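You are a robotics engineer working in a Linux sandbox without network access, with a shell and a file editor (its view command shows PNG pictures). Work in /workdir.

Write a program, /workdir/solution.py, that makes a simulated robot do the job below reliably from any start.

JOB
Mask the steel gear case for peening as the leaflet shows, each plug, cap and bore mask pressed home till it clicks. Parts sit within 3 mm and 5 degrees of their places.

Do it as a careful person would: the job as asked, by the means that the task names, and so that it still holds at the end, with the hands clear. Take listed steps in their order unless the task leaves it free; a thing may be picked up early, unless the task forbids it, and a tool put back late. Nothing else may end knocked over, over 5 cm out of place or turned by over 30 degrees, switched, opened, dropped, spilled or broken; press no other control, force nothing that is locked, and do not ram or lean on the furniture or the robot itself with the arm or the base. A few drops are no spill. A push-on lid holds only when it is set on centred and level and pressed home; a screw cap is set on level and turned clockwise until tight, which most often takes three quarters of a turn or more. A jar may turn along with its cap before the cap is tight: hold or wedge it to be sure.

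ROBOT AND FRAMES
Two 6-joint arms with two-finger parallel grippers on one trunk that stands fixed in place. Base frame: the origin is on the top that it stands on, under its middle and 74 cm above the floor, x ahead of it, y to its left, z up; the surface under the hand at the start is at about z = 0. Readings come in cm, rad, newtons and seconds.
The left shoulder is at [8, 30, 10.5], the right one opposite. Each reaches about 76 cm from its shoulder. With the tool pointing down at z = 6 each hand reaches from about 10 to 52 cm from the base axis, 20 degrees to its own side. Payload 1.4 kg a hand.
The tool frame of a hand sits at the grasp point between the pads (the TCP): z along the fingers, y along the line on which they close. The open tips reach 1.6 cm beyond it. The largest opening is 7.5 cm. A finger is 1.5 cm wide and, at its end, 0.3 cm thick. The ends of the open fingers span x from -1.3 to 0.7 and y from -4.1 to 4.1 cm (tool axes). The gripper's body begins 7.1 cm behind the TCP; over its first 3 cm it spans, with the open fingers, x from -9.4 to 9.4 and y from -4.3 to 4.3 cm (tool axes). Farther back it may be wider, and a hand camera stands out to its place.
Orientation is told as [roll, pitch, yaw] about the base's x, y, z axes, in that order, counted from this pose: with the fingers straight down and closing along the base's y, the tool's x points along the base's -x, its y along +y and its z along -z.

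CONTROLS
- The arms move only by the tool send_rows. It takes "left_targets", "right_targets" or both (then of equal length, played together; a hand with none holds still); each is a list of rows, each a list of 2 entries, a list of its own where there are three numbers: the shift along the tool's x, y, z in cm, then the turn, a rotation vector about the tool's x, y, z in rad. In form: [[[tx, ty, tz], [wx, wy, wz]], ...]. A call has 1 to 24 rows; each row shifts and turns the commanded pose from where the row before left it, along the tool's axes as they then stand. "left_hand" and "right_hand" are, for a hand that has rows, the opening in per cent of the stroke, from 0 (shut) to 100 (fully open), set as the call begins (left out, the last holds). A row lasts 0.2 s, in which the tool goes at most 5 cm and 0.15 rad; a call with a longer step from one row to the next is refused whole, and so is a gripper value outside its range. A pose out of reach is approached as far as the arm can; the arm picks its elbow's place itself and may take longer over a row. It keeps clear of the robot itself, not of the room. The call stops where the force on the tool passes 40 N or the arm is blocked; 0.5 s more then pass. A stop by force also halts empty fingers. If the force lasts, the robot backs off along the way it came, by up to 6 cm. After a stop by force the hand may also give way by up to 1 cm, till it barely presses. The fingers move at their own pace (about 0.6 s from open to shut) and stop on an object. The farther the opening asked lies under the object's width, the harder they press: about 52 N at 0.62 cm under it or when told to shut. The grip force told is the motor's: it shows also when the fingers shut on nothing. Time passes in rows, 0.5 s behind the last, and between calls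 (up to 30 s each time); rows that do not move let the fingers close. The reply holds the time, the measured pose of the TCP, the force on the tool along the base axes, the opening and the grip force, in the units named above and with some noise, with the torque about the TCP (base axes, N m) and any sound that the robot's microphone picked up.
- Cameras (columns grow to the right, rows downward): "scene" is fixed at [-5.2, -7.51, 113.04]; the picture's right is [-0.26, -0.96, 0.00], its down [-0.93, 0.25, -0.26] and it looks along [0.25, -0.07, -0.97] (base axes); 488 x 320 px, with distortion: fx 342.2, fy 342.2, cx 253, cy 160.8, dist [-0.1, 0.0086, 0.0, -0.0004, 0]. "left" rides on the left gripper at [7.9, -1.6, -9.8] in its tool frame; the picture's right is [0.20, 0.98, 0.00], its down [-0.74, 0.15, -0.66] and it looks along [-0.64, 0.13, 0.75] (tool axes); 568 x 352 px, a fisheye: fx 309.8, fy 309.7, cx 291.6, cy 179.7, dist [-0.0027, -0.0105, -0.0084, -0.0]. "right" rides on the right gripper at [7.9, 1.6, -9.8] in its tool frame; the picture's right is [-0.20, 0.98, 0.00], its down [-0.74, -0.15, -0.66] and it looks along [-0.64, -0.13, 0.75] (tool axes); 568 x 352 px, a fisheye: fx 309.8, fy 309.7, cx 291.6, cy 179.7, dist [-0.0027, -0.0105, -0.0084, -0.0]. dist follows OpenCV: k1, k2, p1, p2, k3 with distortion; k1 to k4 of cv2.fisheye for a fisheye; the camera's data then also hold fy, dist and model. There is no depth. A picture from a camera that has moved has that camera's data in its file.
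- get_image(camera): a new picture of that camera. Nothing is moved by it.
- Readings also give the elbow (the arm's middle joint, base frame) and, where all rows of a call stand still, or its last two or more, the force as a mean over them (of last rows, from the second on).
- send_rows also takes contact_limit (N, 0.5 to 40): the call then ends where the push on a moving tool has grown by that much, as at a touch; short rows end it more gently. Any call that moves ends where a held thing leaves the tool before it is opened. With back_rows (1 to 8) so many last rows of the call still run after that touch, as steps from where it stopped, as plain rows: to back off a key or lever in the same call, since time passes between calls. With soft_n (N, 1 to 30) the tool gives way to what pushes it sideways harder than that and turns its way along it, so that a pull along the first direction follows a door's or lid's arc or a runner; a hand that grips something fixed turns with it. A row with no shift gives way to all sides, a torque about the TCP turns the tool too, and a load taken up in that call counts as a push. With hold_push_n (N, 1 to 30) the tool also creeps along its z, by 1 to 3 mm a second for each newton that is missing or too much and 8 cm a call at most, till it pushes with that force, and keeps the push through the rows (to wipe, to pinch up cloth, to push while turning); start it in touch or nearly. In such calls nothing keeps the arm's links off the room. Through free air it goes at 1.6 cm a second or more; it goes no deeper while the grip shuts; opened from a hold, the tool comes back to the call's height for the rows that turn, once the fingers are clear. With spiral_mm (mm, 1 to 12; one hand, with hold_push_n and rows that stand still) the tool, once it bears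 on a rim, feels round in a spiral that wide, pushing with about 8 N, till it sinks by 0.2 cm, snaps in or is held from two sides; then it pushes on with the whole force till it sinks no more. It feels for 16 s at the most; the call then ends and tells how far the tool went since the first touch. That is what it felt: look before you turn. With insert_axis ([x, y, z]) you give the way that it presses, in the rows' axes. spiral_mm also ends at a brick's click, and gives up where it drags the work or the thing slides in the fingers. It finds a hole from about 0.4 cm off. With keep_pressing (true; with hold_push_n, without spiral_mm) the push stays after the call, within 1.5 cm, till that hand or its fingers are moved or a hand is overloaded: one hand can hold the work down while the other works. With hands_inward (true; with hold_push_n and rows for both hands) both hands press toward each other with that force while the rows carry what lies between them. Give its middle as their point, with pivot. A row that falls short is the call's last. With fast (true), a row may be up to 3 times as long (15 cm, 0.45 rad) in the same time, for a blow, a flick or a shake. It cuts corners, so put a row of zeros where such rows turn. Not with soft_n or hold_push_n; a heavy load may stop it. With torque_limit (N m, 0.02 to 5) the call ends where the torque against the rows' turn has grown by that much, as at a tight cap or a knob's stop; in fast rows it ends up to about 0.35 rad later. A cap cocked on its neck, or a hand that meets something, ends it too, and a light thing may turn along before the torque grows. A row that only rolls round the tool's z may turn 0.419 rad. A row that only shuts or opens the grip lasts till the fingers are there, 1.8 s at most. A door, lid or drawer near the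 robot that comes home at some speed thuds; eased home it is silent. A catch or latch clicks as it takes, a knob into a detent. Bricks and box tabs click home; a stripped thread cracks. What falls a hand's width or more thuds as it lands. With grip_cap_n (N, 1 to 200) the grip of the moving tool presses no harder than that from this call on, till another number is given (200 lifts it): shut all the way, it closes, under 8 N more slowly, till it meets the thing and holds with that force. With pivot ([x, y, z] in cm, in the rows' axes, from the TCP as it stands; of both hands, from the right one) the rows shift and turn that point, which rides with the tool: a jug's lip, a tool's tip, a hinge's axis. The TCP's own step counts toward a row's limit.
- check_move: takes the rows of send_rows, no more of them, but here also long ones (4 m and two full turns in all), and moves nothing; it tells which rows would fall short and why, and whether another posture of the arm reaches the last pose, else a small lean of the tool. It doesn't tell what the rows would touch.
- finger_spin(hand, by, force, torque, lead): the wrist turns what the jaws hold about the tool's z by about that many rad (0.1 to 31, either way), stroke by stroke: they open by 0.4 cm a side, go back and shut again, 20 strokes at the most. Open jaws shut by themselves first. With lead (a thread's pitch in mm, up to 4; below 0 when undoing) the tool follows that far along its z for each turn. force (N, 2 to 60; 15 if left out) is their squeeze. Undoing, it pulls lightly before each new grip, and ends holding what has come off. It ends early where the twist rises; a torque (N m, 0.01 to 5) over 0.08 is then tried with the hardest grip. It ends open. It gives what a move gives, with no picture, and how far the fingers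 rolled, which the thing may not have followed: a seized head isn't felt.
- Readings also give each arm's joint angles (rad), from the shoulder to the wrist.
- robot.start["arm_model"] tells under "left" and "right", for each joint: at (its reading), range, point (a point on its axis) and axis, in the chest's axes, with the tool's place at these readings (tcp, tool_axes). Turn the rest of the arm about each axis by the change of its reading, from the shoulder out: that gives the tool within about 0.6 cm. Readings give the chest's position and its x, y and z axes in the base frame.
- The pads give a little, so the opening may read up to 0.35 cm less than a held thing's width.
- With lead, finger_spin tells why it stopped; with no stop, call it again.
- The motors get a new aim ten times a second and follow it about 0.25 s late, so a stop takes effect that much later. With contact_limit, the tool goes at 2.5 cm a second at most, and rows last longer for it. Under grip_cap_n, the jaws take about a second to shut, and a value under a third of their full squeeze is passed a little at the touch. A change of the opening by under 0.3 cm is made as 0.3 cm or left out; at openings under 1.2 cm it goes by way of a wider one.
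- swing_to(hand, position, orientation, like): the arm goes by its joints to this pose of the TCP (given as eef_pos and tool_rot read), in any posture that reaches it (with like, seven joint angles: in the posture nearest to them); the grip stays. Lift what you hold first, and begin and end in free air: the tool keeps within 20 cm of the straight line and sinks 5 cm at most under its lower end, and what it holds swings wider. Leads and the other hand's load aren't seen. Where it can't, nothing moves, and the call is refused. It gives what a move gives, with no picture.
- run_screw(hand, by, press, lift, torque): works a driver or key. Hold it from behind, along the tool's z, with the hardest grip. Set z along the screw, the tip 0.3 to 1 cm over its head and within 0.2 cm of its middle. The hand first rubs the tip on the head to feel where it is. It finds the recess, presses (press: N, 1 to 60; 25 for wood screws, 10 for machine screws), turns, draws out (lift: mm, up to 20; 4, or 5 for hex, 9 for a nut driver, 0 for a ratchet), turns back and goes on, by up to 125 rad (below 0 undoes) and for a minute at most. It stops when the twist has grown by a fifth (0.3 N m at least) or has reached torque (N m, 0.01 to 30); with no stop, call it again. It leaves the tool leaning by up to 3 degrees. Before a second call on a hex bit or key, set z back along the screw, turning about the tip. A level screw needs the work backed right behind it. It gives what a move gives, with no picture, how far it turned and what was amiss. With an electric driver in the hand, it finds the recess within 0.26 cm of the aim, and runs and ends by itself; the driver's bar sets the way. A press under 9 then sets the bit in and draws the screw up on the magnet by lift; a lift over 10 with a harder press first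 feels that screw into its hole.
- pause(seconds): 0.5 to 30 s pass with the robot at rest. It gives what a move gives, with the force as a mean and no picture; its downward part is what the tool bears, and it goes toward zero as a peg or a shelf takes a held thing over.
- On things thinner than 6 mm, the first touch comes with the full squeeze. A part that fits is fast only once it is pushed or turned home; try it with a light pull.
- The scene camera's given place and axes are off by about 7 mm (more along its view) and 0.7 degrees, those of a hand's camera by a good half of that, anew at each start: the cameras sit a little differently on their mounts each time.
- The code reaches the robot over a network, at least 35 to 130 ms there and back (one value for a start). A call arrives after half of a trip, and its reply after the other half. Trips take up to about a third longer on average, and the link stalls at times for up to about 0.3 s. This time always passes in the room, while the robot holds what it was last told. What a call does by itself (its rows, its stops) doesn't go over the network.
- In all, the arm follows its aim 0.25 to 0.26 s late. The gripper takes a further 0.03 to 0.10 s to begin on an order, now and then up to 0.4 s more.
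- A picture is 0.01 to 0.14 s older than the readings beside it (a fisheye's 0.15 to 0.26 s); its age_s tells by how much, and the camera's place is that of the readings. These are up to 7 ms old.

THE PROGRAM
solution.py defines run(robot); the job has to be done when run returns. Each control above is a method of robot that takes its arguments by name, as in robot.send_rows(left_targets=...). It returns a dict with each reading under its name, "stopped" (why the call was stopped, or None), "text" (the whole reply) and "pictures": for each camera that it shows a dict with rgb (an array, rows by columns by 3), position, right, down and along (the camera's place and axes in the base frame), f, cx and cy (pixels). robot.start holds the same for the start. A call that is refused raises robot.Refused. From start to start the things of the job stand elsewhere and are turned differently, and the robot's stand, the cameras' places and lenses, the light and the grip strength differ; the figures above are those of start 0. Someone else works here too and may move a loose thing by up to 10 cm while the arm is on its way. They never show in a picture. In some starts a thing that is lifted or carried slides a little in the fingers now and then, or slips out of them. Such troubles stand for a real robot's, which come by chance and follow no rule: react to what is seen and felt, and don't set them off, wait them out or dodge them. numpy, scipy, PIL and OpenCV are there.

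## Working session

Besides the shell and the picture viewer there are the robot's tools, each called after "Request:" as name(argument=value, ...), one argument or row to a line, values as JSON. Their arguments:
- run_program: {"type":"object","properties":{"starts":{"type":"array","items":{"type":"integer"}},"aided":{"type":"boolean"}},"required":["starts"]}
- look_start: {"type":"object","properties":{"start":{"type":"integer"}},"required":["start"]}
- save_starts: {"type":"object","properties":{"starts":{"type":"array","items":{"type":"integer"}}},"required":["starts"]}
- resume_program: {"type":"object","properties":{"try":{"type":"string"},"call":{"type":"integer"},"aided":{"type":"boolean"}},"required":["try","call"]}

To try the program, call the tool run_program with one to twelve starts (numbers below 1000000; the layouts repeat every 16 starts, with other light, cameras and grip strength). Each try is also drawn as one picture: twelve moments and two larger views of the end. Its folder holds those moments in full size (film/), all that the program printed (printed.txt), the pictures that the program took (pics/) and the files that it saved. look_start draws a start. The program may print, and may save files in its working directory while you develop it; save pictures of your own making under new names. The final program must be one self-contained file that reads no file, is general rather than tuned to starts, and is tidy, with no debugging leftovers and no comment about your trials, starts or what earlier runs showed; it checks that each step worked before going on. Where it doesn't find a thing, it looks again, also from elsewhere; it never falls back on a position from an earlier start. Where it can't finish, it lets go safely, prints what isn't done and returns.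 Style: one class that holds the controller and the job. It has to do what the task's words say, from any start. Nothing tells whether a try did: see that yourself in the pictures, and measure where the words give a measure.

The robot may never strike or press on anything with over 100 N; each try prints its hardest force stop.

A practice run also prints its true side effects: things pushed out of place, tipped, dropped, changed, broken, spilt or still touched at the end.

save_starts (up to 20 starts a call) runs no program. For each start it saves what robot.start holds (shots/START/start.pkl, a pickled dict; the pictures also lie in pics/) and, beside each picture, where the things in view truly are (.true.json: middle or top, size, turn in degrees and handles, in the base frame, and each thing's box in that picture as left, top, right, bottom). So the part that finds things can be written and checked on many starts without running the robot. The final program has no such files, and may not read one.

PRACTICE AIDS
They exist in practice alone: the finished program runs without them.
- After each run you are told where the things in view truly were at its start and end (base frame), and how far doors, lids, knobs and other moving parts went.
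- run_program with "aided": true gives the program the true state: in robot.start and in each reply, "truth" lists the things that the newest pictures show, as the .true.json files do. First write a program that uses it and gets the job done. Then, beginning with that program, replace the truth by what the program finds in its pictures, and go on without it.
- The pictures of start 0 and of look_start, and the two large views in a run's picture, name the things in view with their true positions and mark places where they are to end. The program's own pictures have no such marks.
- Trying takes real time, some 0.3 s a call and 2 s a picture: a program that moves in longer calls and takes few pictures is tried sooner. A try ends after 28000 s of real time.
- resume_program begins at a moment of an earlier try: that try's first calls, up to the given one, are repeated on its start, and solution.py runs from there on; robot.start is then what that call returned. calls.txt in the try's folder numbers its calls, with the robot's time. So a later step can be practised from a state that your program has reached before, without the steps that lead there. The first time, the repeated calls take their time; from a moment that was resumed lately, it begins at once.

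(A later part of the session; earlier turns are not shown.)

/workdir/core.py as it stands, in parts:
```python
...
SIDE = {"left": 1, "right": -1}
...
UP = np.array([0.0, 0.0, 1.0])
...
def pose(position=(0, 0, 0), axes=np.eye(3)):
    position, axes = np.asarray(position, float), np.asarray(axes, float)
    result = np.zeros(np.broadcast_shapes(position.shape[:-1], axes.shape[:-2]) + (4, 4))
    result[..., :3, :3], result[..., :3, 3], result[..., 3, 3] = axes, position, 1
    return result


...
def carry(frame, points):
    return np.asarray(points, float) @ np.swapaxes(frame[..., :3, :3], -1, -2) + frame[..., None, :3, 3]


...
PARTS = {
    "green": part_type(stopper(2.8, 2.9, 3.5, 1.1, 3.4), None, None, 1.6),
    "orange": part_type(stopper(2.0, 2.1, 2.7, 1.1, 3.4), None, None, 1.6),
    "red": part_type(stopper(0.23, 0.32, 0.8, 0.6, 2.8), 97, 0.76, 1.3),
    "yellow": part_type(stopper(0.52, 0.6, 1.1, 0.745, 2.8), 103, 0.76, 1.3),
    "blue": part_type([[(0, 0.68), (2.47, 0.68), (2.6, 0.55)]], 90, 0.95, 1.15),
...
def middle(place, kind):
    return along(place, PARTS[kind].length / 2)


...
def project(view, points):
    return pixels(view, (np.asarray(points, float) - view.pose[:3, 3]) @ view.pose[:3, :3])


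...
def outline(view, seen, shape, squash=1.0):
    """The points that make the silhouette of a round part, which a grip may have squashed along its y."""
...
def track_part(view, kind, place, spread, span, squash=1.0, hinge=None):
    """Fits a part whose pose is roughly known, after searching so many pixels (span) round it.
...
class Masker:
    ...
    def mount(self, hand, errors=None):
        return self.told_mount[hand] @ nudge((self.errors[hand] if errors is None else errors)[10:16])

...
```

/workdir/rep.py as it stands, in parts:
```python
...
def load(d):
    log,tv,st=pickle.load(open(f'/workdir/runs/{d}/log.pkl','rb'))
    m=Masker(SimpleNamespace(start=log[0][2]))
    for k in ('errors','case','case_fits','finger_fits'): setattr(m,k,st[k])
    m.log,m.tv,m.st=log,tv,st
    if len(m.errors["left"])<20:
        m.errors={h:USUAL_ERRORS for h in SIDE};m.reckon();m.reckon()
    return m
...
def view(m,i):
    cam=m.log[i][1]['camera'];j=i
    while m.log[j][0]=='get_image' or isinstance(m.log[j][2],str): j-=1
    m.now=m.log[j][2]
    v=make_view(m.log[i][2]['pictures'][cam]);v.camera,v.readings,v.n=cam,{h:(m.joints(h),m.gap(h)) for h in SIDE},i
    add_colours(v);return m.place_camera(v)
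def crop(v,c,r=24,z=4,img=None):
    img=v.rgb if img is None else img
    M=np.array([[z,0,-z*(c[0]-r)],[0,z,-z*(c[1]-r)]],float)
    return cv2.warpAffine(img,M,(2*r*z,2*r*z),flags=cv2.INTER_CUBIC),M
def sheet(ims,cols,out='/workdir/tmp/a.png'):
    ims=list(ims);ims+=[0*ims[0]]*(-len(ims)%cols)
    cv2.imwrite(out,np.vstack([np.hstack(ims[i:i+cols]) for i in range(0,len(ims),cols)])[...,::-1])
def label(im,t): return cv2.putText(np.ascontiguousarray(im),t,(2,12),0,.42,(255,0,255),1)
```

```bash
cd /workdir && cat src/c_vision.py; cat t45.py; cat mk.sh; ls runs | tail -20
```

```text
# ---------------------------------------------------------------- pictures

def make_view(picture):
    axes = Rotation.from_matrix(np.array([picture[name] for name in ("right", "down", "along")], float).T)
    return SimpleNamespace(rgb=np.asarray(picture["rgb"]), told=pose(picture["position"], axes.as_matrix()),
                           focal=np.array([picture["f"], picture.get("fy", picture["f"])], float),
                           centre=np.array([picture["cx"], picture["cy"]], float),
                           dist=np.array(picture.get("dist", np.zeros(5)), float),
                           fisheye=picture.get("model") == "fisheye")


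def lens_gain(view, square):
    k = view.dist
    if view.fisheye:
        return 1 + square * (k[0] + square * (k[1] + square * (k[2] + square * k[3])))
    return 1 + square * (k[0] + square * (k[1] + square * k[4]))


def pixels(view, points):
    """Where points, given in the camera's frame, show in its picture."""
    off = np.hypot(points[..., 0], points[..., 1]) + 1e-9
    if view.fisheye:
        spread = np.minimum(np.arctan2(off, points[..., 2]), 1.25)
    else:
        spread = np.minimum(off / np.maximum(points[..., 2], 1e-3), 1.5)
    return points[..., :2] * (spread * lens_gain(view, spread ** 2) / off)[..., None] * view.focal + view.centre


def project(view, points):
    return pixels(view, (np.asarray(points, float) - view.pose[:3, 3]) @ view.pose[:3, :3])


def rays(view, spots):
    """The directions, in the base frame, in which these pixels look."""
    flat = (np.asarray(spots, float) - view.centre) / view.focal
    seen = np.linalg.norm(flat, axis=-1, keepdims=True) + 1e-9
    spread = seen
    for _ in range(8):
        spread = np.minimum(seen / lens_gain(view, spread ** 2), 1.3)
    angle = spread if view.fisheye else np.arctan(spread)
    return np.concatenate([flat / seen * np.sin(angle), np.cos(angle)], -1) @ view.pose[:3, :3].T


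def on_level(view, spots, height):
    """Where the rays of these pixels meet a level plane."""
    way = rays(view, spots)
    return view.pose[:3, 3] + way * ((height - view.pose[2, 3]) / np.minimum(way[..., 2], -1e-3))[..., None]


def inside(view, spots, border=0):
    size = np.array(view.rgb.shape[1::-1])
    return ((spots >= border) & (spots <= size - 1 - border)).all(-1)


def sample(image, spots):
    if image.ndim == 3:
        return np.stack([sample(image[..., channel], spots) for channel in range(image.shape[2])], -1)
    return map_coordinates(image, [spots[..., 1], spots[..., 0]], output=np.float32, order=1, mode="nearest")


def fill_hull(mask, spots, value=1):
    hull = cv2.convexHull(np.round(np.clip(spots, -2000, 2000) * 8).astype(np.int32))
    cv2.fillConvexPoly(mask, hull, value, shift=3)


def grown(mask, by):
    return cv2.dilate(mask.astype(np.uint8), cv2.getStructuringElement(cv2.MORPH_ELLIPSE, (2 * by + 1,) * 2))


def slopes(view, blur):
    grey = cv2.GaussianBlur(np.sqrt(view.rgb.mean(2, dtype=np.float32) + 5), (0, 0), blur)
    return np.dstack([cv2.Sobel(grey, cv2.CV_32F, 1, 0), cv2.Sobel(grey, cv2.CV_32F, 0, 1)]) / 8


def edge_pixels(view, seen, points, ways):
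    """Pixels and unit normals of a thing's edge points, for its pose in the camera's frame."""
    spots = pixels(view, carry(seen, points))
    along = unit(pixels(view, carry(seen, points + 0.01 * ways)) - spots)
    return spots, np.stack([along[:, 1], -along[:, 0]], -1)


def edge_match(slope, spots, normals, cap):
    """How much better the picture's edges run along the expected ones than across them, for each point."""
    column = np.clip(np.round(spots[..., 0]).astype(int), 0, slope.shape[1] - 1)
    row = np.clip(np.round(spots[..., 1]).astype(int), 0, slope.shape[0] - 1)
    right, down = slope[row, column, 0], slope[row, column, 1]
    return (np.minimum(np.abs(right * normals[:, 0] + down * normals[:, 1]), cap)
            - np.minimum(np.abs(right * normals[:, 1] - down * normals[:, 0]), cap))


def fit_edges(view, seen, edges, strength, reaches, stiffness, expected=None):
    """Moves a thing's pose in the camera's frame till its edges lie on those of the picture.

    edges(pose) gives its edge points and their ways, strength(spots, normals, reach) how much of an edge
    shows at pixels along each normal (1 is a clear one). Stiffness holds the pose near the expected one.
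    """
    expected = seen if expected is None else expected
    nudges = nudge(np.eye(6) * 1e-4)
    for reach in reaches:
        points, ways = edges(seen)
        spots, normals = edge_pixels(view, seen, points, ways)
        keep = inside(view, spots, 4)
        points, spots, normals = points[keep], spots[keep], normals[keep]
        if len(points) < 8:
            return None
        offsets = np.arange(-reach, reach + 0.01, 0.5)
        shown = strength(spots[:, None] + normals[:, None] * offsets[:, None], normals[:, None], reach)
        best = (shown * (1 - 0.3 * (offsets / reach) ** 2)).argmax(1)
        middle, rows = np.clip(best, 1, len(offsets) - 2), np.arange(len(best))
        before, peak, after = (shown[rows, middle + k] for k in (-1, 0, 1))
        off = offsets[middle] + np.clip(0.25 * (before - after) / np.minimum(before - 2 * peak + after, -1e-6),
                                        -0.5, 0.5)
        trust = np.where((best == middle) & (peak > 0.2), np.minimum(peak, 1), 0)
        goal = spots + normals * off[:, None]
        for _ in range(4):
            spots = pixels(view, carry(seen, points))
            miss = ((goal - spots) * normals).sum(1)
            rates = ((pixels(view, carry(seen @ nudges, points)) - spots) * normals).sum(-1).T / 1e-4
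            weight = trust / (1 + (miss / (0.25 * reach)) ** 2) / (0.4 * reach) ** 2
            firmness, pull = rates.T @ (rates * weight[:, None]), rates.T @ (miss * weight)
            step = np.linalg.solve(firmness + stiffness, pull + stiffness @ step_between(seen, expected))
            seen = seen @ nudge(step)
    hits = (trust > 0) & (np.abs(miss) < 0.9)
    return SimpleNamespace(seen=seen, firmness=firmness, hits=int(hits.sum()),
                           share=hits.sum() / max(1, (shown.max(1) >= 0).sum()),
                           scatter=np.sqrt((trust * np.minimum(miss ** 2, 1)).sum() / max(trust.sum(), 1)))


def outline(view, seen, shape, squash=1.0):
    """The points that make the silhouette of a round part, which a grip may have squashed along its y."""
    circle, hulls = ring(36) * [1, squash, 1], []
    for piece in shape:
        corners = np.vstack([circle * radius + UP * height for height, radius in piece])
        spots = pixels(view, carry(seen, corners))
        order = cv2.convexHull(spots.astype(np.float32), returnPoints=False).ravel()
        hulls.append((corners[order], spots[order]))
    points, ways = [], []
    for corners, spots in hulls:
        corners, spots = np.vstack([corners, corners[:1]]), np.vstack([spots, spots[:1]])
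        run = np.r_[0, np.cumsum(np.linalg.norm(np.diff(spots, axis=0), axis=1))]
        marks = np.linspace(0, run[-1], int(np.clip(run[-1] / 2, 8, 110)), endpoint=False)
        piece = np.clip(np.searchsorted(run, marks, side="right") - 1, 0, len(run) - 2)
        way = corners[piece + 1] - corners[piece]
        here = corners[piece] + way * ((marks - run[piece]) / (np.diff(run)[piece] + 1e-9))[:, None]
        at, free = pixels(view, carry(seen, here)), np.ones(len(here), bool)
        for others, hull in hulls:
            if len(others) != len(corners) - 1 or not np.array_equal(others, corners[:-1]):
                side = unit(np.roll(hull, -1, 0) - hull)
                free &= (((at[:, None] - hull) * side[:, ::-1] * [1, -1]).sum(-1)).max(1) > 1.0
        points.append(here[free])
        ways.append(unit(way[free]))
    return np.vstack(points), np.vstack(ways)


def silhouette(view, place, shape, mask, corner=(0, 0), upper=np.inf):
    """Draws a part into a mask, or only so many cm of it from its top down."""
    for piece in shape:
        corners = carry(place, np.vstack([ring(16) * radius + UP * height for height, radius in piece]))
        fill_hull(mask, project(view, corners[corners[:, 2] > corners[:, 2].max() - upper]) - corner)
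    return mask


def ramp(values, zero, one):
    return np.clip((values - zero) / (one - zero), 0, 1)


def near_mean(image, weights):
    """For each pixel, the weighted mean of the nearest pixels that have any weight."""
    total, weight = (sum(share * cv2.GaussianBlur(values[::4, ::4].astype(np.float32), (0, 0), blur)
                         for share, blur in ((1, 3), (0.02, 14))) for values in (image * weights, weights))
    return cv2.resize((total + 1.2e-4) / (weight + 2e-4), image.shape[::-1])


def add_colours(view):
    """Says for each pixel how much it looks like each kind of part, with the bench's wood as the measure."""
    rgb = cv2.GaussianBlur(view.rgb.astype(np.float32), (0, 0), 0.6) + 1
    hue, depth, light = np.moveaxis(cv2.cvtColor(rgb[::4, ::4] / 256, cv2.COLOR_RGB2HSV), -1, 0)
    wooden = (hue > 22) & (hue < 42) & (depth > 0.3) & (depth < 0.68) & (light > 0.3) & (light < 0.98)
    view.tones = rgb.copy()
    if wooden.sum() > 2000:
        wood = np.median(rgb[::4, ::4][wooden] / rgb[::4, ::4, 1][wooden][:, None], 0)
        rgb *= (np.array([1.26, 1.0, 0.71]) / wood).astype(np.float32)
    hue, depth, light = np.moveaxis(cv2.cvtColor(rgb / 256, cv2.COLOR_RGB2HSV), -1, 0)
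    hue = (hue + 60) % 360 - 60
    lit, redness = ramp(light, 0.06, 0.13), rgb[..., 0] / rgb[..., 1]
    view.wood = (redness < 1.48) & (hue > 21) & (hue < 50) & (depth > 0.26) & (depth < 0.72) & (light > 0.2)
    wood_light, wood_depth = (near_mean(image, view.wood * ramp(light, 0.3, 0.6)) for image in (light, depth))
    white = ramp(light / wood_light, 0.7, 0.9) * ramp(depth / wood_depth, 0.7, 0.5)
    view.light, view.bare = light, view.wood & (depth > 0.34)
    view.like = {
        "red": ramp(hue, 19, 14) * ramp(hue, -40, -20) * ramp(depth, 0.45, 0.62) * lit,
        "orange": ramp(hue, 12, 17) * ramp(redness, 1.42, 1.58) * ramp(depth, 0.45, 0.55) * lit,
        "yellow": ramp(hue, 33, 38) * ramp(hue, 70, 60) * ramp(depth, 0.52, 0.7) * lit,
        "green": ramp(hue, 75, 100) * ramp(hue, 180, 160) * ramp(depth, 0.2, 0.38) * lit,
        "blue": ramp(hue, 190, 205) * ramp(hue, 260, 240) * ramp(depth, 0.25, 0.45) * ramp(light, 0.05, 0.12),
        "white": cv2.morphologyEx(white, cv2.MORPH_OPEN, np.ones((3, 3))),
    }
    view.coloured = sum(view.like[kind] for kind in ORDER if kind != "white") > 0.5


def hidden_by_fingers(view, points):
    """Whether a finger stands between the camera and these points."""
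    trail = points[:, None] + unit(view.pose[:3, 3] - points)[:, None] * np.arange(0.1, 9, 0.14)[:, None]
    hidden = np.zeros(len(points), bool)
    for tool, gap in view.hands:
        if np.linalg.norm(points.mean(0) - tool[:3, 3]) < 12:
            hidden |= in_fingers(carry(np.linalg.inv(tool), trail), gap, 0.05).any(1)
    return hidden


def part_strength(view, kind):
    """Edge strength for a part: a change of colour, with the part's own colour on the inner side only."""
    def strength(spots, normals, reach):
        outer, inner = (sample(view.tones, spots + by * normals) for by in (0.5, -0.5))
        change = np.linalg.norm((outer - inner) / (inner.mean(1, keepdims=True) + 12), axis=-1)
        if kind == "white":
            return change / 0.1
        inner, outer = (sample(view.like[kind], spots + by * normals) for by in (-2, 2.5))
        return change / 0.12 * ramp(inner, 0.1, 0.4) * ramp(outer, 0.95, 0.6)

    return strength


def track_part(view, kind, place, spread, span, squash=1.0, hinge=None):
    """Fits a part whose pose is roughly known, after searching so many pixels (span) round it.

    Spread is the doubt in cm across and along the view, and in rad: about the hinge alone, if one is given.
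    """
    part, strength = PARTS[kind], part_strength(view, kind)
    from_base = np.linalg.inv(view.pose)

    def edges(seen):
        points, ways = outline(view, seen, part.shape, squash)
        shown = ~hidden_by_fingers(view, carry(view.pose @ seen, points))
        return points[shown], ways[shown]

    seen = expected = from_base @ place
    sight = unit(middle(seen, kind))
    points, ways = edges(seen)
    if len(points) < 8 or not inside(view, pixels(view, middle(seen, kind)), 5):
        return None
    if span:
        spots, normals = edge_pixels(view, seen, points[::2], ways[::2])
        shifts = np.array(list(product(np.linspace(-span, span, 2 * int(span / 1.4) + 1), repeat=2)))
        score = np.minimum(strength(spots[:, None] + shifts, normals[:, None], 2), 1.5).mean(0)
        shift = shifts[(score * (1 - 0.2 * (shifts ** 2).sum(1) / span ** 2)).argmax()]
        way = rays(view, pixels(view, middle(seen, kind)) + shift) @ view.pose[:3, :3]
        seen = shifted(seen, (way - sight) * np.linalg.norm(middle(seen, kind)))
    to_middle = adjoint(pose(-UP * part.length / 2))
    sight = sight @ seen[:3, :3]
    stiffness = np.diag([spread[0] ** -2] * 3 + [spread[2] ** -2] * 2 + [1e4])
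    stiffness[:3, :3] += np.outer(sight, sight) * (spread[1] ** -2 - spread[0] ** -2)
    if hinge is not None:
        hinge = hinge @ place[:3, :3]
        stiffness[3:, 3:] = 2500 * np.eye(3) + np.outer(hinge, hinge) * (spread[2] ** -2 - 2500)
    fit = fit_edges(view, seen, edges, strength, (4, 3, 2, 2), to_middle.T @ stiffness @ to_middle, expected)
    if fit:
        fit.place = view.pose @ fit.seen
    return fit


def blobs(view, kind):
    """The patches of a kind's colour that are large enough for it: each one's place on the bench, and its pixels."""
    part = PARTS[kind]
    count, labels, boxes, centres = cv2.connectedComponentsWithStats(
        ((view.like[kind] > 0.5) & ~view.blocked).astype(np.uint8))
    spots = on_level(view, centres, 1.6 if kind == "white" else min(part.radius, 1.2))
    sizes = boxes[:, 4] * ((spots - view.pose[:3, 3]) ** 2).sum(1) / view.focal.prod()
    usual = np.pi * part.radius ** 2 if part.lying is None else part.length * 2 * part.head * 0.85
    return [SimpleNamespace(spot=spots[k], centre=centres[k], mask=labels == k, size=sizes[k] / usual)
            for k in range(1, count) if boxes[k, 4] >= 5 and 0.25 < sizes[k] / usual < 3]


def resting_guesses(view, kind, blob, floors):
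    """Poses in which a part may rest where the patch shows, the best match first."""
    part = PARTS[kind]
    tilts = [0] if part.lying is None else [part.lying, 0.85, np.pi - 0.85, np.pi, 0]
    reach = int(2.5 * np.sqrt(blob.mask.sum())) + 8
    corner = np.maximum(np.round(blob.centre).astype(int) - reach, 0)
    window = np.s_[corner[1]:corner[1] + 2 * reach, corner[0]:corner[0] + 2 * reach]
    shown, free = blob.mask[window], ~view.blocked[window]
    lit, guesses = 0.6 if kind == "white" else np.inf, []
    for floor, tilt in product(floors, tilts):
        best = []
        for heading in np.radians(np.arange(0, 360 if 0 < tilt < np.pi else 1, 12)):
            place = pose(axes=turn(UP * heading) @ turn([0, tilt, 0]))
            height = floor - underside(place, kind) + middle(place, kind)[2]
            place, centre = shifted(place, -middle(place, kind)), blob.centre
            for _ in range(3):
                moved = shifted(place, on_level(view, centre, height))
                drawn = (silhouette(view, moved, part.shape, np.zeros(shown.shape, np.uint8), corner, lit) > 0) & free
                if drawn.any():
                    centre = centre + blob.centre - corner - np.argwhere(drawn).mean(0)[::-1]
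            best.append(((drawn & shown).sum() / (drawn | shown).sum(), moved))
        usual = tilt == part.lying or (tilt == 0 and kind in ("green", "orange", "white"))
        guesses += [SimpleNamespace(match=match, place=place, odd=(not usual) + 0.5 * (floor > 0))
                    for match, place in sorted(best, key=lambda guess: -guess[0])[:1]]
    return sorted(guesses, key=lambda guess: 0.04 * guess.odd - guess.match)


def slid(view, place, point, rise):
    """A part's pose when it is moved along the line of sight to one of its points, so that it rises by so much."""
    sight = point - view.pose[:3, 3]
    return shifted(place, sight * rise / sight[2])


def flipped(place, kind):
    return place @ pose(UP * PARTS[kind].length, DOWN)


def cap_evidence(view, kind, place, squash=1.0):
    """How strongly a picture says that a cap lies as given (above zero) or the other way round (below zero).

    The closed end has bevelled corners. The open end is darker in its middle than on its rim.
    """
    facing = unit(view.pose[:3, 3] - middle(place, kind)) @ place[:3, 2]
    fits = [track_part(view, kind, tried, (0.4, 0.3, 0.1), 0, squash) for tried in (place, flipped(place, kind))]
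    if None in fits:
        return 0.0
    tones = []
    for radii, percent in (((0.12, 0.24, 0.33), 15), ((PARTS[kind].head - 0.13,), 20)):
        points = carry(fits[int(facing > 0)].place, np.vstack([ring(24) * [r, r * squash, 0] for r in radii]))
        points = points[~hidden_by_fingers(view, points)]
        tones.append(np.percentile(sample(view.light, project(view, points)), percent) if len(points) else 1.0)
    closed = np.clip((tones[0] / (tones[1] + 1e-3) - 0.88) / 0.08, -4, 2) * ramp(abs(facing), 0.2, 0.4)
    bevel = 12 * (fits[1].scatter - fits[0].scatter) * ramp(abs(facing), 0.75, 0.55)
    return (np.sign(facing) * closed + bevel) * ramp(max(fit.share for fit in fits), 0.55, 0.85)


def case_strength(view, covered):
    by_blur = {}

    def strength(spots, normals, reach):
        if reach not in by_blur:
            by_blur[reach] = slopes(view, 0.4 + 0.16 * reach)
        across = np.abs((sample(by_blur[reach], spots) * normals).sum(-1)) / 0.6
        return np.where(sample(covered, spots[:, spots.shape[1] // 2])[:, None] > 0.5, -1, across)

    return strength


def search_case(view, seen, filled, covered):
    """The case's pose in a hand camera's frame, when the camera's own pose is off by centimetres."""
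    points, ways = (array[::2] for array in case_edges(filled))
    slope = slopes(view, 2.0) * (1 - covered[..., None])
    shifts = np.array(list(product(range(-48, 49, 3), repeat=2)))
    best = (-np.inf,)
    for rise, yaw in product((-1.6, -0.8, 0, 0.8, 1.6), (-0.05, 0, 0.05)):
        tried = seen @ pose(UP * rise, turn(UP * yaw))
        spots, normals = edge_pixels(view, tried, points, ways)
        keep = inside(view, spots)
        score = edge_match(slope, spots[keep] + shifts[:, None], normals[keep], 0.3).sum(1)
        if keep.any() and score.max() > best[0]:
            best = (score.max(), tried, spots[keep], shifts[score.argmax()])
    if len(best) == 1:
        return seen
    _, tried, spots, shift = best
    before, after = (rays(view, at) @ view.pose[:3, :3] for at in (spots, spots + shift))
    return pose(axes=Rotation.align_vectors(after, before)[0].as_matrix()) @ tried


def find_case_from_above(view, filled):
    """The best place for the case in the scene picture, and how much it stands out from any other place."""
    cell, half = 0.3, 56
    xs, ys = np.arange(-5, 72, cell), np.arange(-80, 62, cell)
    spots = project(view, np.stack(np.meshgrid(xs, ys, [BOSS_TOP], indexing="ij"), -1)[:, :, 0])
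    above = SimpleNamespace(rgb=sample(view.rgb.astype(np.float32), spots))
    slope = slopes(above, 0.9) * inside(view, spots)[..., None]
    steep = np.linalg.norm(slope, axis=-1) + 1e-6
    doubled = (slope[..., 1] + 1j * slope[..., 0]) ** 2 / steep ** 2 * np.minimum(steep, 0.5)
    points, ways = case_edges(filled)
    yaws, scores = np.radians(np.arange(0, 360, 2.5)), []
    for yaw in yaws:
        row, column = (np.round(points @ turn(UP * yaw).T / cell).astype(int)[:, :2] + half).T
        pattern = np.zeros((2 * half + 1,) * 2, complex)
        pattern[row, column] = -((ways[:, 0] + 1j * ways[:, 1]) * np.exp(1j * yaw)) ** 2 / len(points)
        scores.append(sum(cv2.filter2D(side(doubled).astype(np.float32), -1, side(pattern).astype(np.float32),
                                       borderType=cv2.BORDER_CONSTANT) for side in (np.real, np.imag)))
    scores = np.array(scores)
    yaw, row, column = np.unravel_index(scores.argmax(), scores.shape)
    elsewhere = np.hypot(xs[:, None] - xs[row], ys - ys[column]) > 6
    return pose([xs[row], ys[column], 0], turn(UP * yaws[yaw])), scores.max() / scores.max(0)[elsewhere].max()


import re,glob,sys
for f in sorted(glob.glob(f'runs/{sys.argv[1]}*/notes.txt')):
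    kind=None
    for l in open(f):
        if '] fetch' in l: kind=l.split()[-1]
        if 'held foot' in l: g=l.strip()
        if '   shut' in l: sh=l.strip()
        if 'dipped' in l: d=l.strip()
        if 'pressed' in l and (kind=='white' or (kind=='blue' and int(l.split()[3])>2)): print(f[9:16],kind,l.split()[1],l.split()[3],g[5:],'|',sh[5:],'|',d[11:35],l.split()[-1])
#!/bin/bash
# mk.sh slip n... : mock runs, two at a time
export OMP_NUM_THREADS=1; slip=$1; shift
printf "%s\n" "$@" | xargs -P2 -I{} sh -c "python3 mock.py {} $slip 2>&1 | cut -c1-110 | sed 's/MISS.*/MISS/' | sort | uniq -c | sort -rn | head -7 > tmp/mk{}.txt"
for n in "$@"; do cat tmp/mk$n.txt; echo; done
012_start4
013_start0
014_start0
015_start0
016_start16
016_start18
016_start19
016_start22
016_start26
016_start27
016_start29
016_start31
018_start33
018_start35
018_start36
018_start37
018_start39
018_start40
018_start41
018_start44
```

```bash
cd /workdir && python3 t45.py 018 | cut -c1-200; cat > t46.py <<'E'
from rep import *
ims=[]
for d,ns in (('018_start37',(1326,1332)),('018_start41',(1470,1475)),('018_start44',(1553,1558))):
    m=load(d)
    for n in ns:
        v=view(m,n)
        ts=[t for t in m.tv if t[0]==n and t[4] is not None]
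        if not ts: print(d,n,'none');continue
        t=ts[0]; v.pose=t[2]; v.hands=t[6]
        c=project(v,middle(t[3],t[1]))
        im,M=crop(v,c,40,4)
        ims.append(label(im.copy(),f'{d[4:]} {n} raw'))
        for t,col in zip(ts,[(255,0,0),(0,255,0),(0,0,255),(255,255,0)]):
            p,w=outline(v,np.linalg.inv(v.pose)@t[4],PARTS[t[1]].shape,t[9])
            for q in project(v,carry(t[4],p)):
                cv2.circle(im,tuple((M@[*q,1]).astype(int)),1,col,-1)
        ims.append(label(im,' '.join('%.2f'%t[5] for t in ts)+' sq %.2f'%ts[0][9]))
sheet(ims,4)
E
python3 t46.py
```

```text
start33 blue True 8 foot [0.92 0.02 2.54] axis [-0.38 -0.01 -0.92] | left 1.12 13.9 [0.4 0.  2.9] |  [ 0.09  0.06 -0.87] F [ 1.2
start33 blue True 3 foot [0.41 0.01 2.9 ] axis [-0.18 -0.01 -0.98] | right 1.22 11.0 [0.52 0.   2.86] |  [-0.04 -0.09 -1.19] F [ 1.18
start33 white True 2 foot [0.23 0.04 1.94] axis [-0.19 -0.   -0.98] | left 1.18 9.9 [0.29 0.   1.95] |  [-0.11  0.07 -1.23] F [ 1.48
start33 white True 2 foot [ 0.12 -0.02  2.1 ] axis [-0.21  0.   -0.98] | right 1.1 9.7 [0.11 0.   2.09] |  [-0.17  0.01 -1.21] F [ 1.39
start35 blue True 3 foot [ 0.41 -0.01  2.94] axis [-0.2   0.01 -0.98] | right 1.21 12.6 [0.4  0.   2.91] |  [ 0.14 -0.01 -1.36] F [ 1.17
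start35 blue True 4 foot [ 0.45 -0.03  3.27] axis [-0.1   0.02 -0.99] | right 1.25 10.8 [0.49 0.   3.02] |  [-0.09 -0.04 -1.1 ] F [ 1.17
start35 white True 5 foot [0.13 0.01 2.62] axis [-0.01 -0.01 -1.  ] | right 1.33 11.1 [ 0.44 -0.    2.52] |  [ 0.13 -0.03 -0.82] F [ 1.44
start35 white True 7 foot [0.12 0.   2.09] axis [-0.13 -0.01 -0.99] | right 1.17 8.2 [0.23 0.   1.97] |  [-0.04  0.04 -0.94] F [ 1.4
start36 white True 2 foot [ 0.19 -0.03  1.98] axis [-0.19 -0.   -0.98] | right 1.2 8.5 [ 0.22 -0.    1.97] |  [ 0.01  0.02 -1.02] F [ 1.47
start36 white True 5 foot [ 0.12 -0.05  2.38] axis [-0.08  0.   -1.  ] | right 1.12 9.0 [ 0.21 -0.    2.25] |  [ 0.03 -0.05 -0.8 ] F [ 1.4
start37 blue True 4 foot [ 0.36 -0.03  2.94] axis [-0.16 -0.   -0.99] | right 1.21 10.0 [ 0.45 -0.    2.82] |  [-0.04  0.04 -1.17] F [ 1.22
start37 white True 2 foot [ 0.28 -0.02  2.01] axis [-0.21  0.   -0.98] | right 1.1 10.4 [0.35 0.   2.04] |  [ 0.01  0.01 -1.02] F [ 1.39
start37 white False 7 foot [-0.08 -0.02  1.86] axis [-0.05 -0.   -1.  ] | right 1.22 8.2 [0.14 0.   1.82] |  [-0.04  0.04 -0.71] F [ 1.5
start37 white True 7 foot [-0.1  -0.03  1.85] axis [-0.05 -0.01 -1.  ] | right 1.22 8.2 [0.14 0.   1.82] |  [-0.04  0.02 -1.02] F [ 1.5
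start39 blue True 3 foot [0.32 0.01 3.01] axis [-0.22  0.   -0.97] | right 1.22 8.8 [0.34 0.   3.04] |  [ 0.12  0.01 -1.21] F [ 1.18
start39 white True 2 foot [ 0.33 -0.01  1.99] axis [-0.21  0.   -0.98] | right 1.02 13.8 [ 0.4  -0.    2.03] |  [ 0.08 -0.06 -1.04] F [ 1.41
start39 white True 2 foot [ 0.19 -0.01  1.97] axis [-0.2  -0.   -0.98] | right 1.22 8.4 [0.25 0.   1.97] |  [ 0.04  0.02 -1.11] F [ 1.5
start41 blue True 3 foot [0.36 0.01 2.89] axis [-0.16  0.01 -0.99] | right 1.23 8.2 [0.42 0.   2.85] |  [ 0.1   0.02 -1.27] F [ 1.18
start41 white True 2 foot [ 0.23 -0.01  1.82] axis [-0.21  0.   -0.98] | right 1.06 11.7 [0.27 0.   1.84] |  [ 0.   -0.06 -1.12] F [ 1.4
start41 white True 7 foot [0.09 0.   1.84] axis [-0.01  0.01 -1.  ] | right 1.15 7.6 [0.16 0.   1.77] |  [ 0.1   0.04 -0.76] F [ 1.43
start44 blue True 3 foot [0.13 0.   2.92] axis [-0.17  0.01 -0.99] | right 1.2 9.8 [0.53 0.   2.95] |  [-0.02 -0.   -1.28] F [ 1.25
start44 blue True 3 foot [ 0.43 -0.03  2.95] axis [-0.16  0.02 -0.99] | right 1.3 14.2 [0.5  0.   2.82] |  [-0.04 -0.05 -1.24] F [ 1.2
start44 white False 5 foot [1.01 0.03 1.89] axis [-0.5   0.05 -0.86] | right 1.12 11.5 [0.22 0.   1.87] |  [-0.89 -0.02 -0.68] F [ 1.38
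start44 white False 3 foot [ 1.06 -0.01  1.91] axis [-0.5   0.08 -0.86] | right 1.12 11.5 [0.22 0.   1.87] |  [-0.55 -0.09 -0.64] F [ 1.4
start44 white True 2 foot [ 0.39 -0.01  2.57] axis [-0.21 -0.   -0.98] | right 1.43 9.3 [0.32 0.   2.51] |  [ 0.09  0.07 -0.93] F [ 1.4
start44 white True 2 foot [0.66 0.04 1.92] axis [-0.17  0.01 -0.99] | left 1.2 8.0 [0.15 0.   1.99] |  [-0.04  0.07 -0.97] F [ 1.4
```

View /workdir/tmp/a.png

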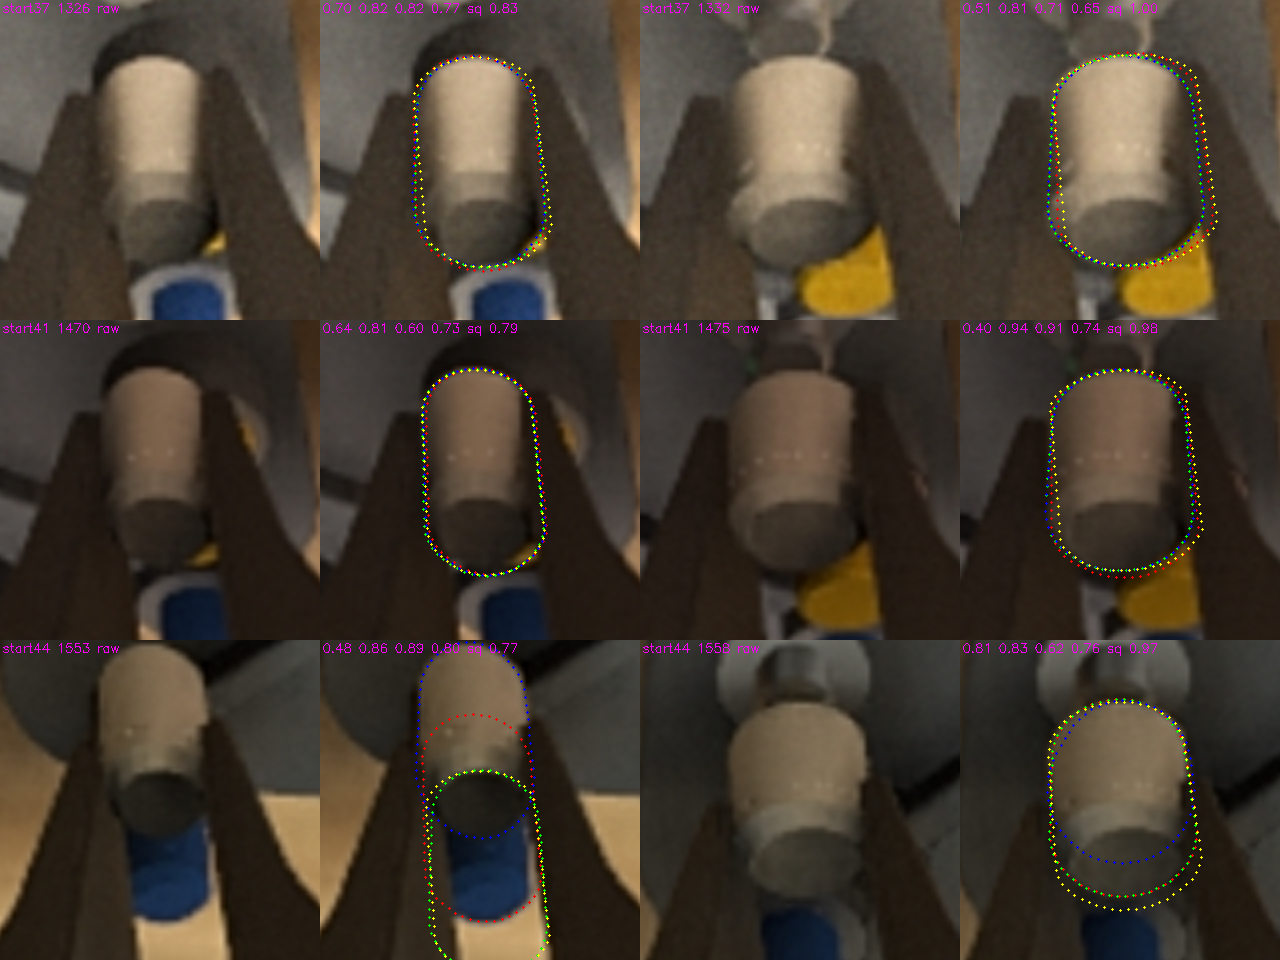

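```bash
cd /workdir && grep -n '!!' runs/018_start{33,35,36,37,39,41,44}/notes.txt | grep -v askew | cut -c6-140; awk '/fetch white/{p=1} p' runs/018_start44/notes.txt | grep -v 'trim\|   case\|lower\|reply' | head -75 | cut -c1-190
```

```text
018_start33/notes.txt:485:!! the right arm did not get through: stopped (right hand): the force on the tool passed its limit at 40 N (t
018_start33/notes.txt:490:!! the case is not where it was
018_start33/notes.txt:493:!! no free way for the left hand
018_start35/notes.txt:503:!! the fingers do not get down to a yellow plug
018_start36/notes.txt:359:!! the right arm did not get through: stopped (right hand): the force on the tool passed its limit at 46 N (t
018_start36/notes.txt:364:!! the case is not where it was
018_start36/notes.txt:367:!! no free way for the left hand
018_start36/notes.txt:697:!! the fingers do not get down to a blue cap
018_start36/notes.txt:949:!! lost sight of a white cap
018_start37/notes.txt:837:!! no blue cap where one seemed to be
018_start41/notes.txt:398:!! the red plug does not lie in the fingers as it should
018_start41/notes.txt:407:!! the right camera does not make out the red plug in the other hand
018_start44/notes.txt:814:!! the fingers do not get down to a blue cap
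018_start44/notes.txt:895:!! a blue cap shows differently in each picture
018_start44/notes.txt:912:!! lost sight of a blue cap
018_start44/notes.txt:928:!! the fingers do not get down to a blue cap
018_start44/notes.txt:944:!! the fingers do not get down to a blue cap
018_start44/notes.txt:964:!! the fingers do not get down to a blue cap
018_start44/notes.txt:988:!! the fingers do not get down to a blue cap
018_start44/notes.txt:1008:!! the fingers do not get down to a blue cap
018_start44/notes.txt:1028:!! the fingers do not get down to a blue cap
018_start44/notes.txt:1045:!! lost sight of a blue cap
018_start44/notes.txt:1061:!! the fingers do not get down to a blue cap
018_start44/notes.txt:1351:!! the white cap does not go into its seat
018_start44/notes.txt:1364:!! the case is not where it was
018_start44/notes.txt:1396:!! the right camera does not make out the white cap in the other hand
018_start44/notes.txt:1402:!! the right camera does not make out the white cap in the other hand
[1532 t=1946 real=2162] fetch white
[1532 t=1946 real=2162] examine ('white', array([ 34.25, -66.42,   1.6 ]))
   track 1537 white 0.15 share 0.57 hits 25 sq 1.00 moved [-0.12  0.07 -0.04] turn 4 mid [ 34.27 -66.36   0.86] tilt 4
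   track 1537 white 0.15 share 0.64 hits 28 sq 1.00 moved [-0.15  0.09 -0.04] turn 4 mid [ 34.23 -66.33   0.86] tilt 176
   track 1537 white 0.15 share 0.60 hits 32 sq 1.00 moved [-0.2   0.28 -0.  ] turn 4 mid [ 34.21 -66.23   0.8 ] tilt 94
   track 1537 white 0.15 share 0.63 hits 33 sq 1.00 moved [ 0.05 -0.02 -0.03] turn 6 mid [ 34.54 -66.76   1.16] tilt 45
   evidence 0.5 axis [0.05 0.06 1.  ]
   track 1537 white 0.1 share 0.47 hits 20 sq 1.00 moved [ 0.03  0.03 -0.02] turn 0 mid [ 34.3  -66.33   0.88] tilt 0
[1537 t=1950 real=2165] pick ('white', array([ 34.3 , -66.33,   0.88]))
   plan right fit 2.9 z [-0.07 -0.21 -0.98] asks 2 foot [ 0.25 -0.    2.12] axis [-0.21  0.   -0.98]
   track 1544 white 0.15 share 0.98 hits 56 sq 1.00 moved [ 0.01 -0.16  0.08] turn 7 mid [ 34.31 -66.48   0.96] tilt 7
   evidence 2.0 axis [0.05 0.11 0.99]
   track 1544 white 0.1 share 0.97 hits 56 sq 1.00 moved [-0.03 -0.05 -0.05] turn 1 mid [ 34.26 -66.58   0.85] tilt 1
   plan right fit 2.9 z [-0.07 -0.21 -0.98] asks 2 foot [0.25 0.   2.12] axis [-0.21 -0.   -0.98]
   settle 0 [-0.06 -0.02 -0.07]
   shut right 1.12 11.5 [0.22 0.   1.87]
[1550 t=1962 real=2174] fit right
   track 1553 white 0.03 share 0.48 hits 11 sq 0.77 moved [0.17 0.02 0.18] turn 0 mid [ 35.75 -31.89   7.42] tilt 0
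   track 1553 white 0.15 share 0.86 hits 18 sq 0.77 moved [0.46 0.13 0.72] turn 9 mid [ 36.04 -31.79   7.95] tilt 10
   track 1553 white 0.15 share 0.89 hits 42 sq 0.77 moved [-0.28 -0.06 -0.43] turn 3 mid [ 35.17 -32.03   6.74] tilt 15
   track 1553 white 0.15 share 0.80 hits 16 sq 0.77 moved [0.42 0.1  0.63] turn 7 mid [ 36.14 -31.76   7.88] tilt 10
   held foot [0.51 0.02 2.28] axis [ 0.05  0.02 -1.  ]
   mouth 1553 foot-mouth [-0.12 -0.26  1.83] way 0.206 tilt [14.87  1.39]
   track 1558 white 0.03 share 0.81 hits 46 sq 0.97 moved [-0.01  0.02 -0.01] turn 1 mid [ 35.33 -31.72   5.63] tilt 2
   track 1558 white 0.15 share 0.83 hits 45 sq 0.97 moved [ 0.03  0.02 -0.06] turn 1 mid [ 35.37 -31.72   5.57] tilt 1
   track 1558 white 0.15 share 0.62 hits 34 sq 0.97 moved [-0.08  0.02 -0.13] turn 3 mid [ 35.24 -31.71   5.34] tilt 21
   track 1558 white 0.15 share 0.76 hits 39 sq 0.97 moved [ 0.01  0.02 -0.06] turn 1 mid [ 35.41 -31.69   5.73] tilt 17
   held foot [0.51 0.02 2.29] axis [ 0.05  0.04 -1.  ]
   mouth 1558 foot-mouth [-0.24 -0.01  0.64] way 0.125 tilt [1.63 1.85]
   track 1561 white 0.03 share 0.81 hits 46 sq 0.97 moved [-0.01  0.02 -0.01] turn 1 mid [ 35.26 -31.78   5.65] tilt 2
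   track 1561 white 0.15 share 0.81 hits 44 sq 0.97 moved [ 0.03  0.02 -0.06] turn 2 mid [ 35.29 -31.78   5.6 ] tilt 2
   track 1561 white 0.15 share 0.56 hits 31 sq 0.97 moved [-0.14 -0.02 -0.15] turn 7 mid [ 35.1  -31.83   5.33] tilt 26
   track 1561 white 0.15 share 0.84 hits 46 sq 0.97 moved [-0.05 -0.01 -0.19] turn 16 mid [ 35.28 -31.78   5.62] tilt 2
   held foot [0.51 0.03 2.29] axis [ 0.05  0.04 -1.  ]
   mouth 1561 foot-mouth [-0.15 -0.05  0.67] way 0.023 tilt [1.28 2.09]
   dipped False [ 0.14  0.04 -0.29] F [0.7, 0.0, 6.3] 1.45
   track 1565 white 0.03 share 0.93 hits 50 sq 0.97 moved [0.03 0.03 0.01] turn 2 mid [ 35.03 -31.79   4.68] tilt 2
   held foot [0.46 0.02 2.27] axis [ 0.07  0.05 -1.  ]
   felt [ 0.08  0.02 -0.23]
   track 1575 white 0.03 share 0.76 hits 45 sq 0.97 moved [-0.    0.02 -0.01] turn 1 mid [ 35.36 -31.83   6.65] tilt 4
   track 1575 white 0.15 share 0.87 hits 48 sq 0.97 moved [ 0.04  0.02 -0.09] turn 2 mid [ 35.4  -31.83   6.57] tilt 5
   track 1575 white 0.15 share 0.63 hits 37 sq 0.97 moved [-0.09 -0.01 -0.04] turn 7 mid [ 35.2  -31.89   6.41] tilt 27
   track 1575 white 0.15 share 0.71 hits 41 sq 0.97 moved [-0.02  0.01 -0.12] turn 2 mid [ 35.47 -31.79   6.72] tilt 13
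   held foot [0.57 0.04 2.07] axis [ 0.08  0.07 -0.99]
   mouth 1575 foot-mouth [-0.29 -0.06  1.67] way 0.056 tilt [3.44 2.56]
   track 1581 white 0.03 share 0.80 hits 47 sq 0.97 moved [-0.    0.02 -0.01] turn 1 mid [ 35.27 -31.89   5.59] tilt 1
   track 1581 white 0.15 share 0.84 hits 47 sq 0.97 moved [ 0.03  0.03 -0.09] turn 1 mid [ 35.3  -31.88   5.52] tilt 1
   track 1581 white 0.15 share 0.40 hits 25 sq 0.97 moved [-0.43 -0.15 -0.26] turn 3 mid [ 34.75 -32.08   5.14] tilt 14
   track 1581 white 0.15 share 0.68 hits 39 sq 0.97 moved [-0.06  0.01 -0.17] turn 8 mid [ 35.35 -31.86   5.6 ] tilt 9
   held foot [0.58 0.04 2.06] axis [ 0.08  0.06 -1.  ]
   mouth 1581 foot-mouth [-0.19 -0.08  0.58] way 0.090 tilt [0.91 0.09]
   track 1586 white 0.03 share 0.84 hits 47 sq 0.97 moved [ 0.    0.02 -0.01] turn 2 mid [ 35.19 -31.91   5.6 ] tilt 1
   track 1586 white 0.15 share 0.86 hits 48 sq 0.97 moved [ 0.04  0.03 -0.08] turn 2 mid [ 35.22 -31.9    5.54] tilt 2
   track 1586 white 0.15 share 0.49 hits 31 sq 0.97 moved [-0.38 -0.15 -0.22] turn 4 mid [ 34.72 -32.1    5.19] tilt 13
   track 1586 white 0.15 share 0.72 hits 41 sq 0.97 moved [-0.01  0.02 -0.18] turn 4 mid [ 35.31 -31.87   5.6 ] tilt 13
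   held foot [0.57 0.04 2.06] axis [ 0.08  0.07 -0.99]
   mouth 1586 foot-mouth [-0.11 -0.1   0.61] way 0.051 tilt [1.11 0.45]
   dipped False [-0.09 -0.04 -0.03] F [-1.5, 0.6, 8.1] 1.45
   track 1590 white 0.03 share 0.67 hits 40 sq 0.97 moved [-0.01 -0.   -0.01] turn 1 mid [ 35.19 -31.88   4.96] tilt 3
   track 1590 white 0.15 share 0.79 hits 45 sq 0.97 moved [ 0.02  0.02 -0.07] turn 3 mid [ 35.22 -31.86   4.91] tilt 5
   track 1590 white 0.15 share 0.55 hits 35 sq 0.97 moved [-0.54 -0.15 -0.15] turn 4 mid [ 34.57 -32.05   4.63] tilt 11
   track 1590 white 0.15 share 0.66 hits 39 sq 0.97 moved [-0.12 -0.03 -0.25] turn 10 mid [ 35.23 -31.87   4.88] tilt 9
   held foot [0.6  0.03 2.12] axis [ 0.02  0.06 -1.  ]
   felt [ 0.03 -0.01  0.05]
   track 1599 white 0.03 share 0.79 hits 45 sq 0.97 moved [-0.   -0.01 -0.01] turn 1 mid [ 35.31 -31.87   5.82] tilt 3
   track 1599 white 0.15 share 0.82 hits 46 sq 0.97 moved [ 0.03  0.01 -0.05] turn 2 mid [ 35.34 -31.86   5.78] tilt 5
   track 1599 white 0.15 share 0.44 hits 26 sq 0.97 moved [-0.18 -0.04 -0.18] turn 7 mid [ 35.07 -31.92   5.46] tilt 21
   track 1599 white 0.15 share 0.75 hits 45 sq 0.97 moved [-0.06 -0.   -0.04] turn 4 mid [ 35.37 -31.83   5.95] tilt 24
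   held foot [0.6  0.01 2.12] axis [ 0.02  0.08 -1.  ]
   mouth 1599 foot-mouth [-0.17 -0.1   0.81] way 0.045 tilt [-3.32  0.66]
   dipped False [-0.04 -0.06 -0.09] F [0.3, 1.0, 10.6] 1.45
   track 1603 white 0.03 share 0.73 hits 41 sq 0.97 moved [ 0.    0.01 -0.  ] turn 1 mid [ 35.24 -31.86   4.91] tilt 6
   track 1603 white 0.15 share 0.75 hits 42 sq 0.97 moved [ 0.02  0.01 -0.04] turn 1 mid [ 35.25 -31.85   4.87] tilt 6
   track 1603 white 0.15 share 0.53 hits 31 sq 0.97 moved [-0.18 -0.   -0.14] turn 4 mid [ 34.97 -31.88   4.59] tilt 15
   track 1603 white 0.15 share 0.68 hits 42 sq 0.97 moved [-0.16 -0.04 -0.16] turn 4 mid [ 35.2  -31.87   4.91] tilt 20
```

```bash
cd /workdir && cat > t47.py <<'E'
from rep import *
import glob
# all see_held views of caps: firm fit, shift-only fits
for d in sorted(glob.glob('runs/018_*'))+sorted(glob.glob('runs/016_*'))[:0]:
    d=d[5:]
    try: m=load(d)
    except Exception as e: print(d,e);continue
    seq=0;last=-99
    for t in m.tv:
        if t[1] not in sys.argv[1:] or t[7][1]!=0.03 or t[7][0]!=0.25: continue
        n=t[0]; v=view(m,n); v.pose=t[2]; v.hands=t[6]; tool=v.pose@np.linalg.inv(m.mount(v.camera))
        tool=t[6][list(SIDE).index(v.camera)][0]
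        if n-last>60: seq=0; taken=np.linalg.inv(tool)@t[3]
        last=n; seq+=1
        if seq>3: continue
        out=[]
        for sl,spread,span in ((0,(0.25,0.03,0.02),12),(0,(0.5,0.15,0.02),12),(0.45,(0.5,0.15,0.02),12),(0.9,(0.5,0.15,0.02),12)):
            f=track_part(v,t[1],tool@taken@pose(-UP*sl),spread,span,t[9])
            if f is None: out.append('none');continue
            g=np.linalg.inv(tool)@f.place
            out.append('%.2f/%2d [%5.2f %5.2f]'%(f.share,f.hits,g[0,3],g[2,3]))
        print(d[4:],n,'%.2f'%t[9],'[%5.2f %5.2f]'%(taken[0,3],taken[2,3]),' | '.join(out))
E
python3 t47.py white
```

```text
start33 1598 0.81 [ 0.29  1.95] 0.87/27 [ 0.23  1.93] | 0.96/27 [ 0.16  2.04] | 1.00/28 [ 0.11  2.13] | 0.89/25 [ 0.04  2.25]
start33 1605 1.00 [ 0.29  1.95] 0.95/37 [ 0.23  1.94] | 1.00/36 [ 0.18  2.03] | 1.00/37 [ 0.14  2.09] | 0.37/20 [ 0.55  2.86]
start33 1612 1.00 [ 0.29  1.95] 0.97/38 [ 0.23  1.94] | 1.00/37 [ 0.17  2.04] | 1.00/38 [ 0.13  2.10] | 0.47/27 [ 0.51  2.89]
start35 1444 0.77 [ 0.04  1.04] 0.88/49 [ 0.05  1.03] | 0.89/50 [ 0.06  1.01] | 0.86/48 [ 0.03  1.05] | 0.52/17 [-0.95  0.88]
start35 1461 0.73 [ 0.04  1.04] 0.34/16 [-0.07  0.97] | 0.33/15 [-0.18  1.09] | 0.57/28 [-0.42  1.20] | 0.60/28 [-0.55  1.41]
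start35 1466 0.99 [ 0.04  1.04] 0.48/31 [-0.02  1.03] | 0.48/31 [-0.02  1.02] | 0.66/33 [-0.34  1.08] | 0.39/22 [-0.55  1.37]
start36 1400 0.82 [ 0.22  1.97] 0.96/27 [ 0.19  1.97] | 0.96/27 [ 0.09  2.14] | 1.00/27 [ 0.03  2.23] | 0.41/18 [ 0.45  2.90]
start36 1407 1.00 [ 0.22  1.97] 0.84/31 [ 0.19  1.97] | 0.97/35 [ 0.11  2.10] | 0.95/35 [ 0.06  2.19] | 0.48/29 [ 0.56  2.83]
start36 1410 1.00 [ 0.22  1.97] 0.89/33 [ 0.19  1.98] | 0.97/35 [ 0.10  2.12] | 1.00/36 [ 0.05  2.21] | 0.44/26 [ 0.46  2.89]
start37 1278 0.76 [ 0.35  2.04] 0.90/26 [ 0.27  1.98] | 0.83/25 [ 0.31  1.92] | 0.72/21 [ 0.18  2.14] | 0.42/18 [ 0.46  2.90]
start37 1285 0.97 [ 0.35  2.04] 0.97/36 [ 0.28  2.02] | 1.00/37 [ 0.18  2.16] | 1.00/36 [ 0.15  2.22] | 0.43/23 [ 0.54  2.90]
start37 1291 0.97 [ 0.35  2.04] 0.86/32 [ 0.28  2.01] | 0.89/33 [ 0.19  2.14] | 0.94/34 [ 0.14  2.22] | 0.44/22 [ 0.49  2.87]
start39 1451 0.71 [ 0.40  2.03] 0.94/29 [ 0.32  1.99] | 0.94/29 [ 0.26  2.10] | 0.93/28 [ 0.20  2.17] | 0.41/19 [ 0.52  2.96]
start39 1456 0.71 [ 0.40  2.03] 0.81/25 [ 0.32  1.98] | 0.87/26 [ 0.24  2.11] | 0.84/26 [ 0.18  2.19] | 0.55/26 [ 0.51  2.97]
start39 1462 0.71 [ 0.40  2.03] 0.90/28 [ 0.32  1.99] | 0.90/28 [ 0.25  2.09] | 0.87/27 [ 0.19  2.18] | 0.46/21 [ 0.55  2.89]
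start41 1428 0.73 [ 0.27  1.84] 0.96/24 [ 0.23  1.82] | 0.91/21 [ 0.17  1.91] | 0.95/21 [ 0.11  2.00] | 0.37/17 [ 0.41  2.72]
start41 1434 0.96 [ 0.27  1.84] 0.91/29 [ 0.23  1.82] | 0.94/29 [ 0.19  1.87] | 0.93/28 [ 0.13  1.97] | 0.37/19 [ 0.27  2.74]
start41 1440 0.96 [ 0.27  1.84] 0.94/30 [ 0.23  1.82] | 0.97/31 [ 0.19  1.88] | 0.97/30 [ 0.13  1.96] | 0.31/17 [ 0.42  2.74]
start44 1553 0.77 [ 0.22  1.87] 0.48/11 [ 0.02  1.72] | 0.48/11 [ 0.00  1.74] | 0.87/34 [ 0.44  2.62] | 0.97/37 [ 0.35  2.79]
start44 1558 0.97 [ 0.22  1.87] 0.77/36 [ 0.67  2.18] | 0.76/35 [ 0.69  2.15] | 0.85/39 [ 0.43  2.69] | 0.89/42 [ 0.35  2.81]
start44 1561 0.97 [ 0.22  1.87] 0.72/34 [ 0.67  2.19] | 0.70/33 [ 0.64  2.24] | 0.80/37 [ 0.43  2.68] | 0.87/41 [ 0.36  2.79]
```

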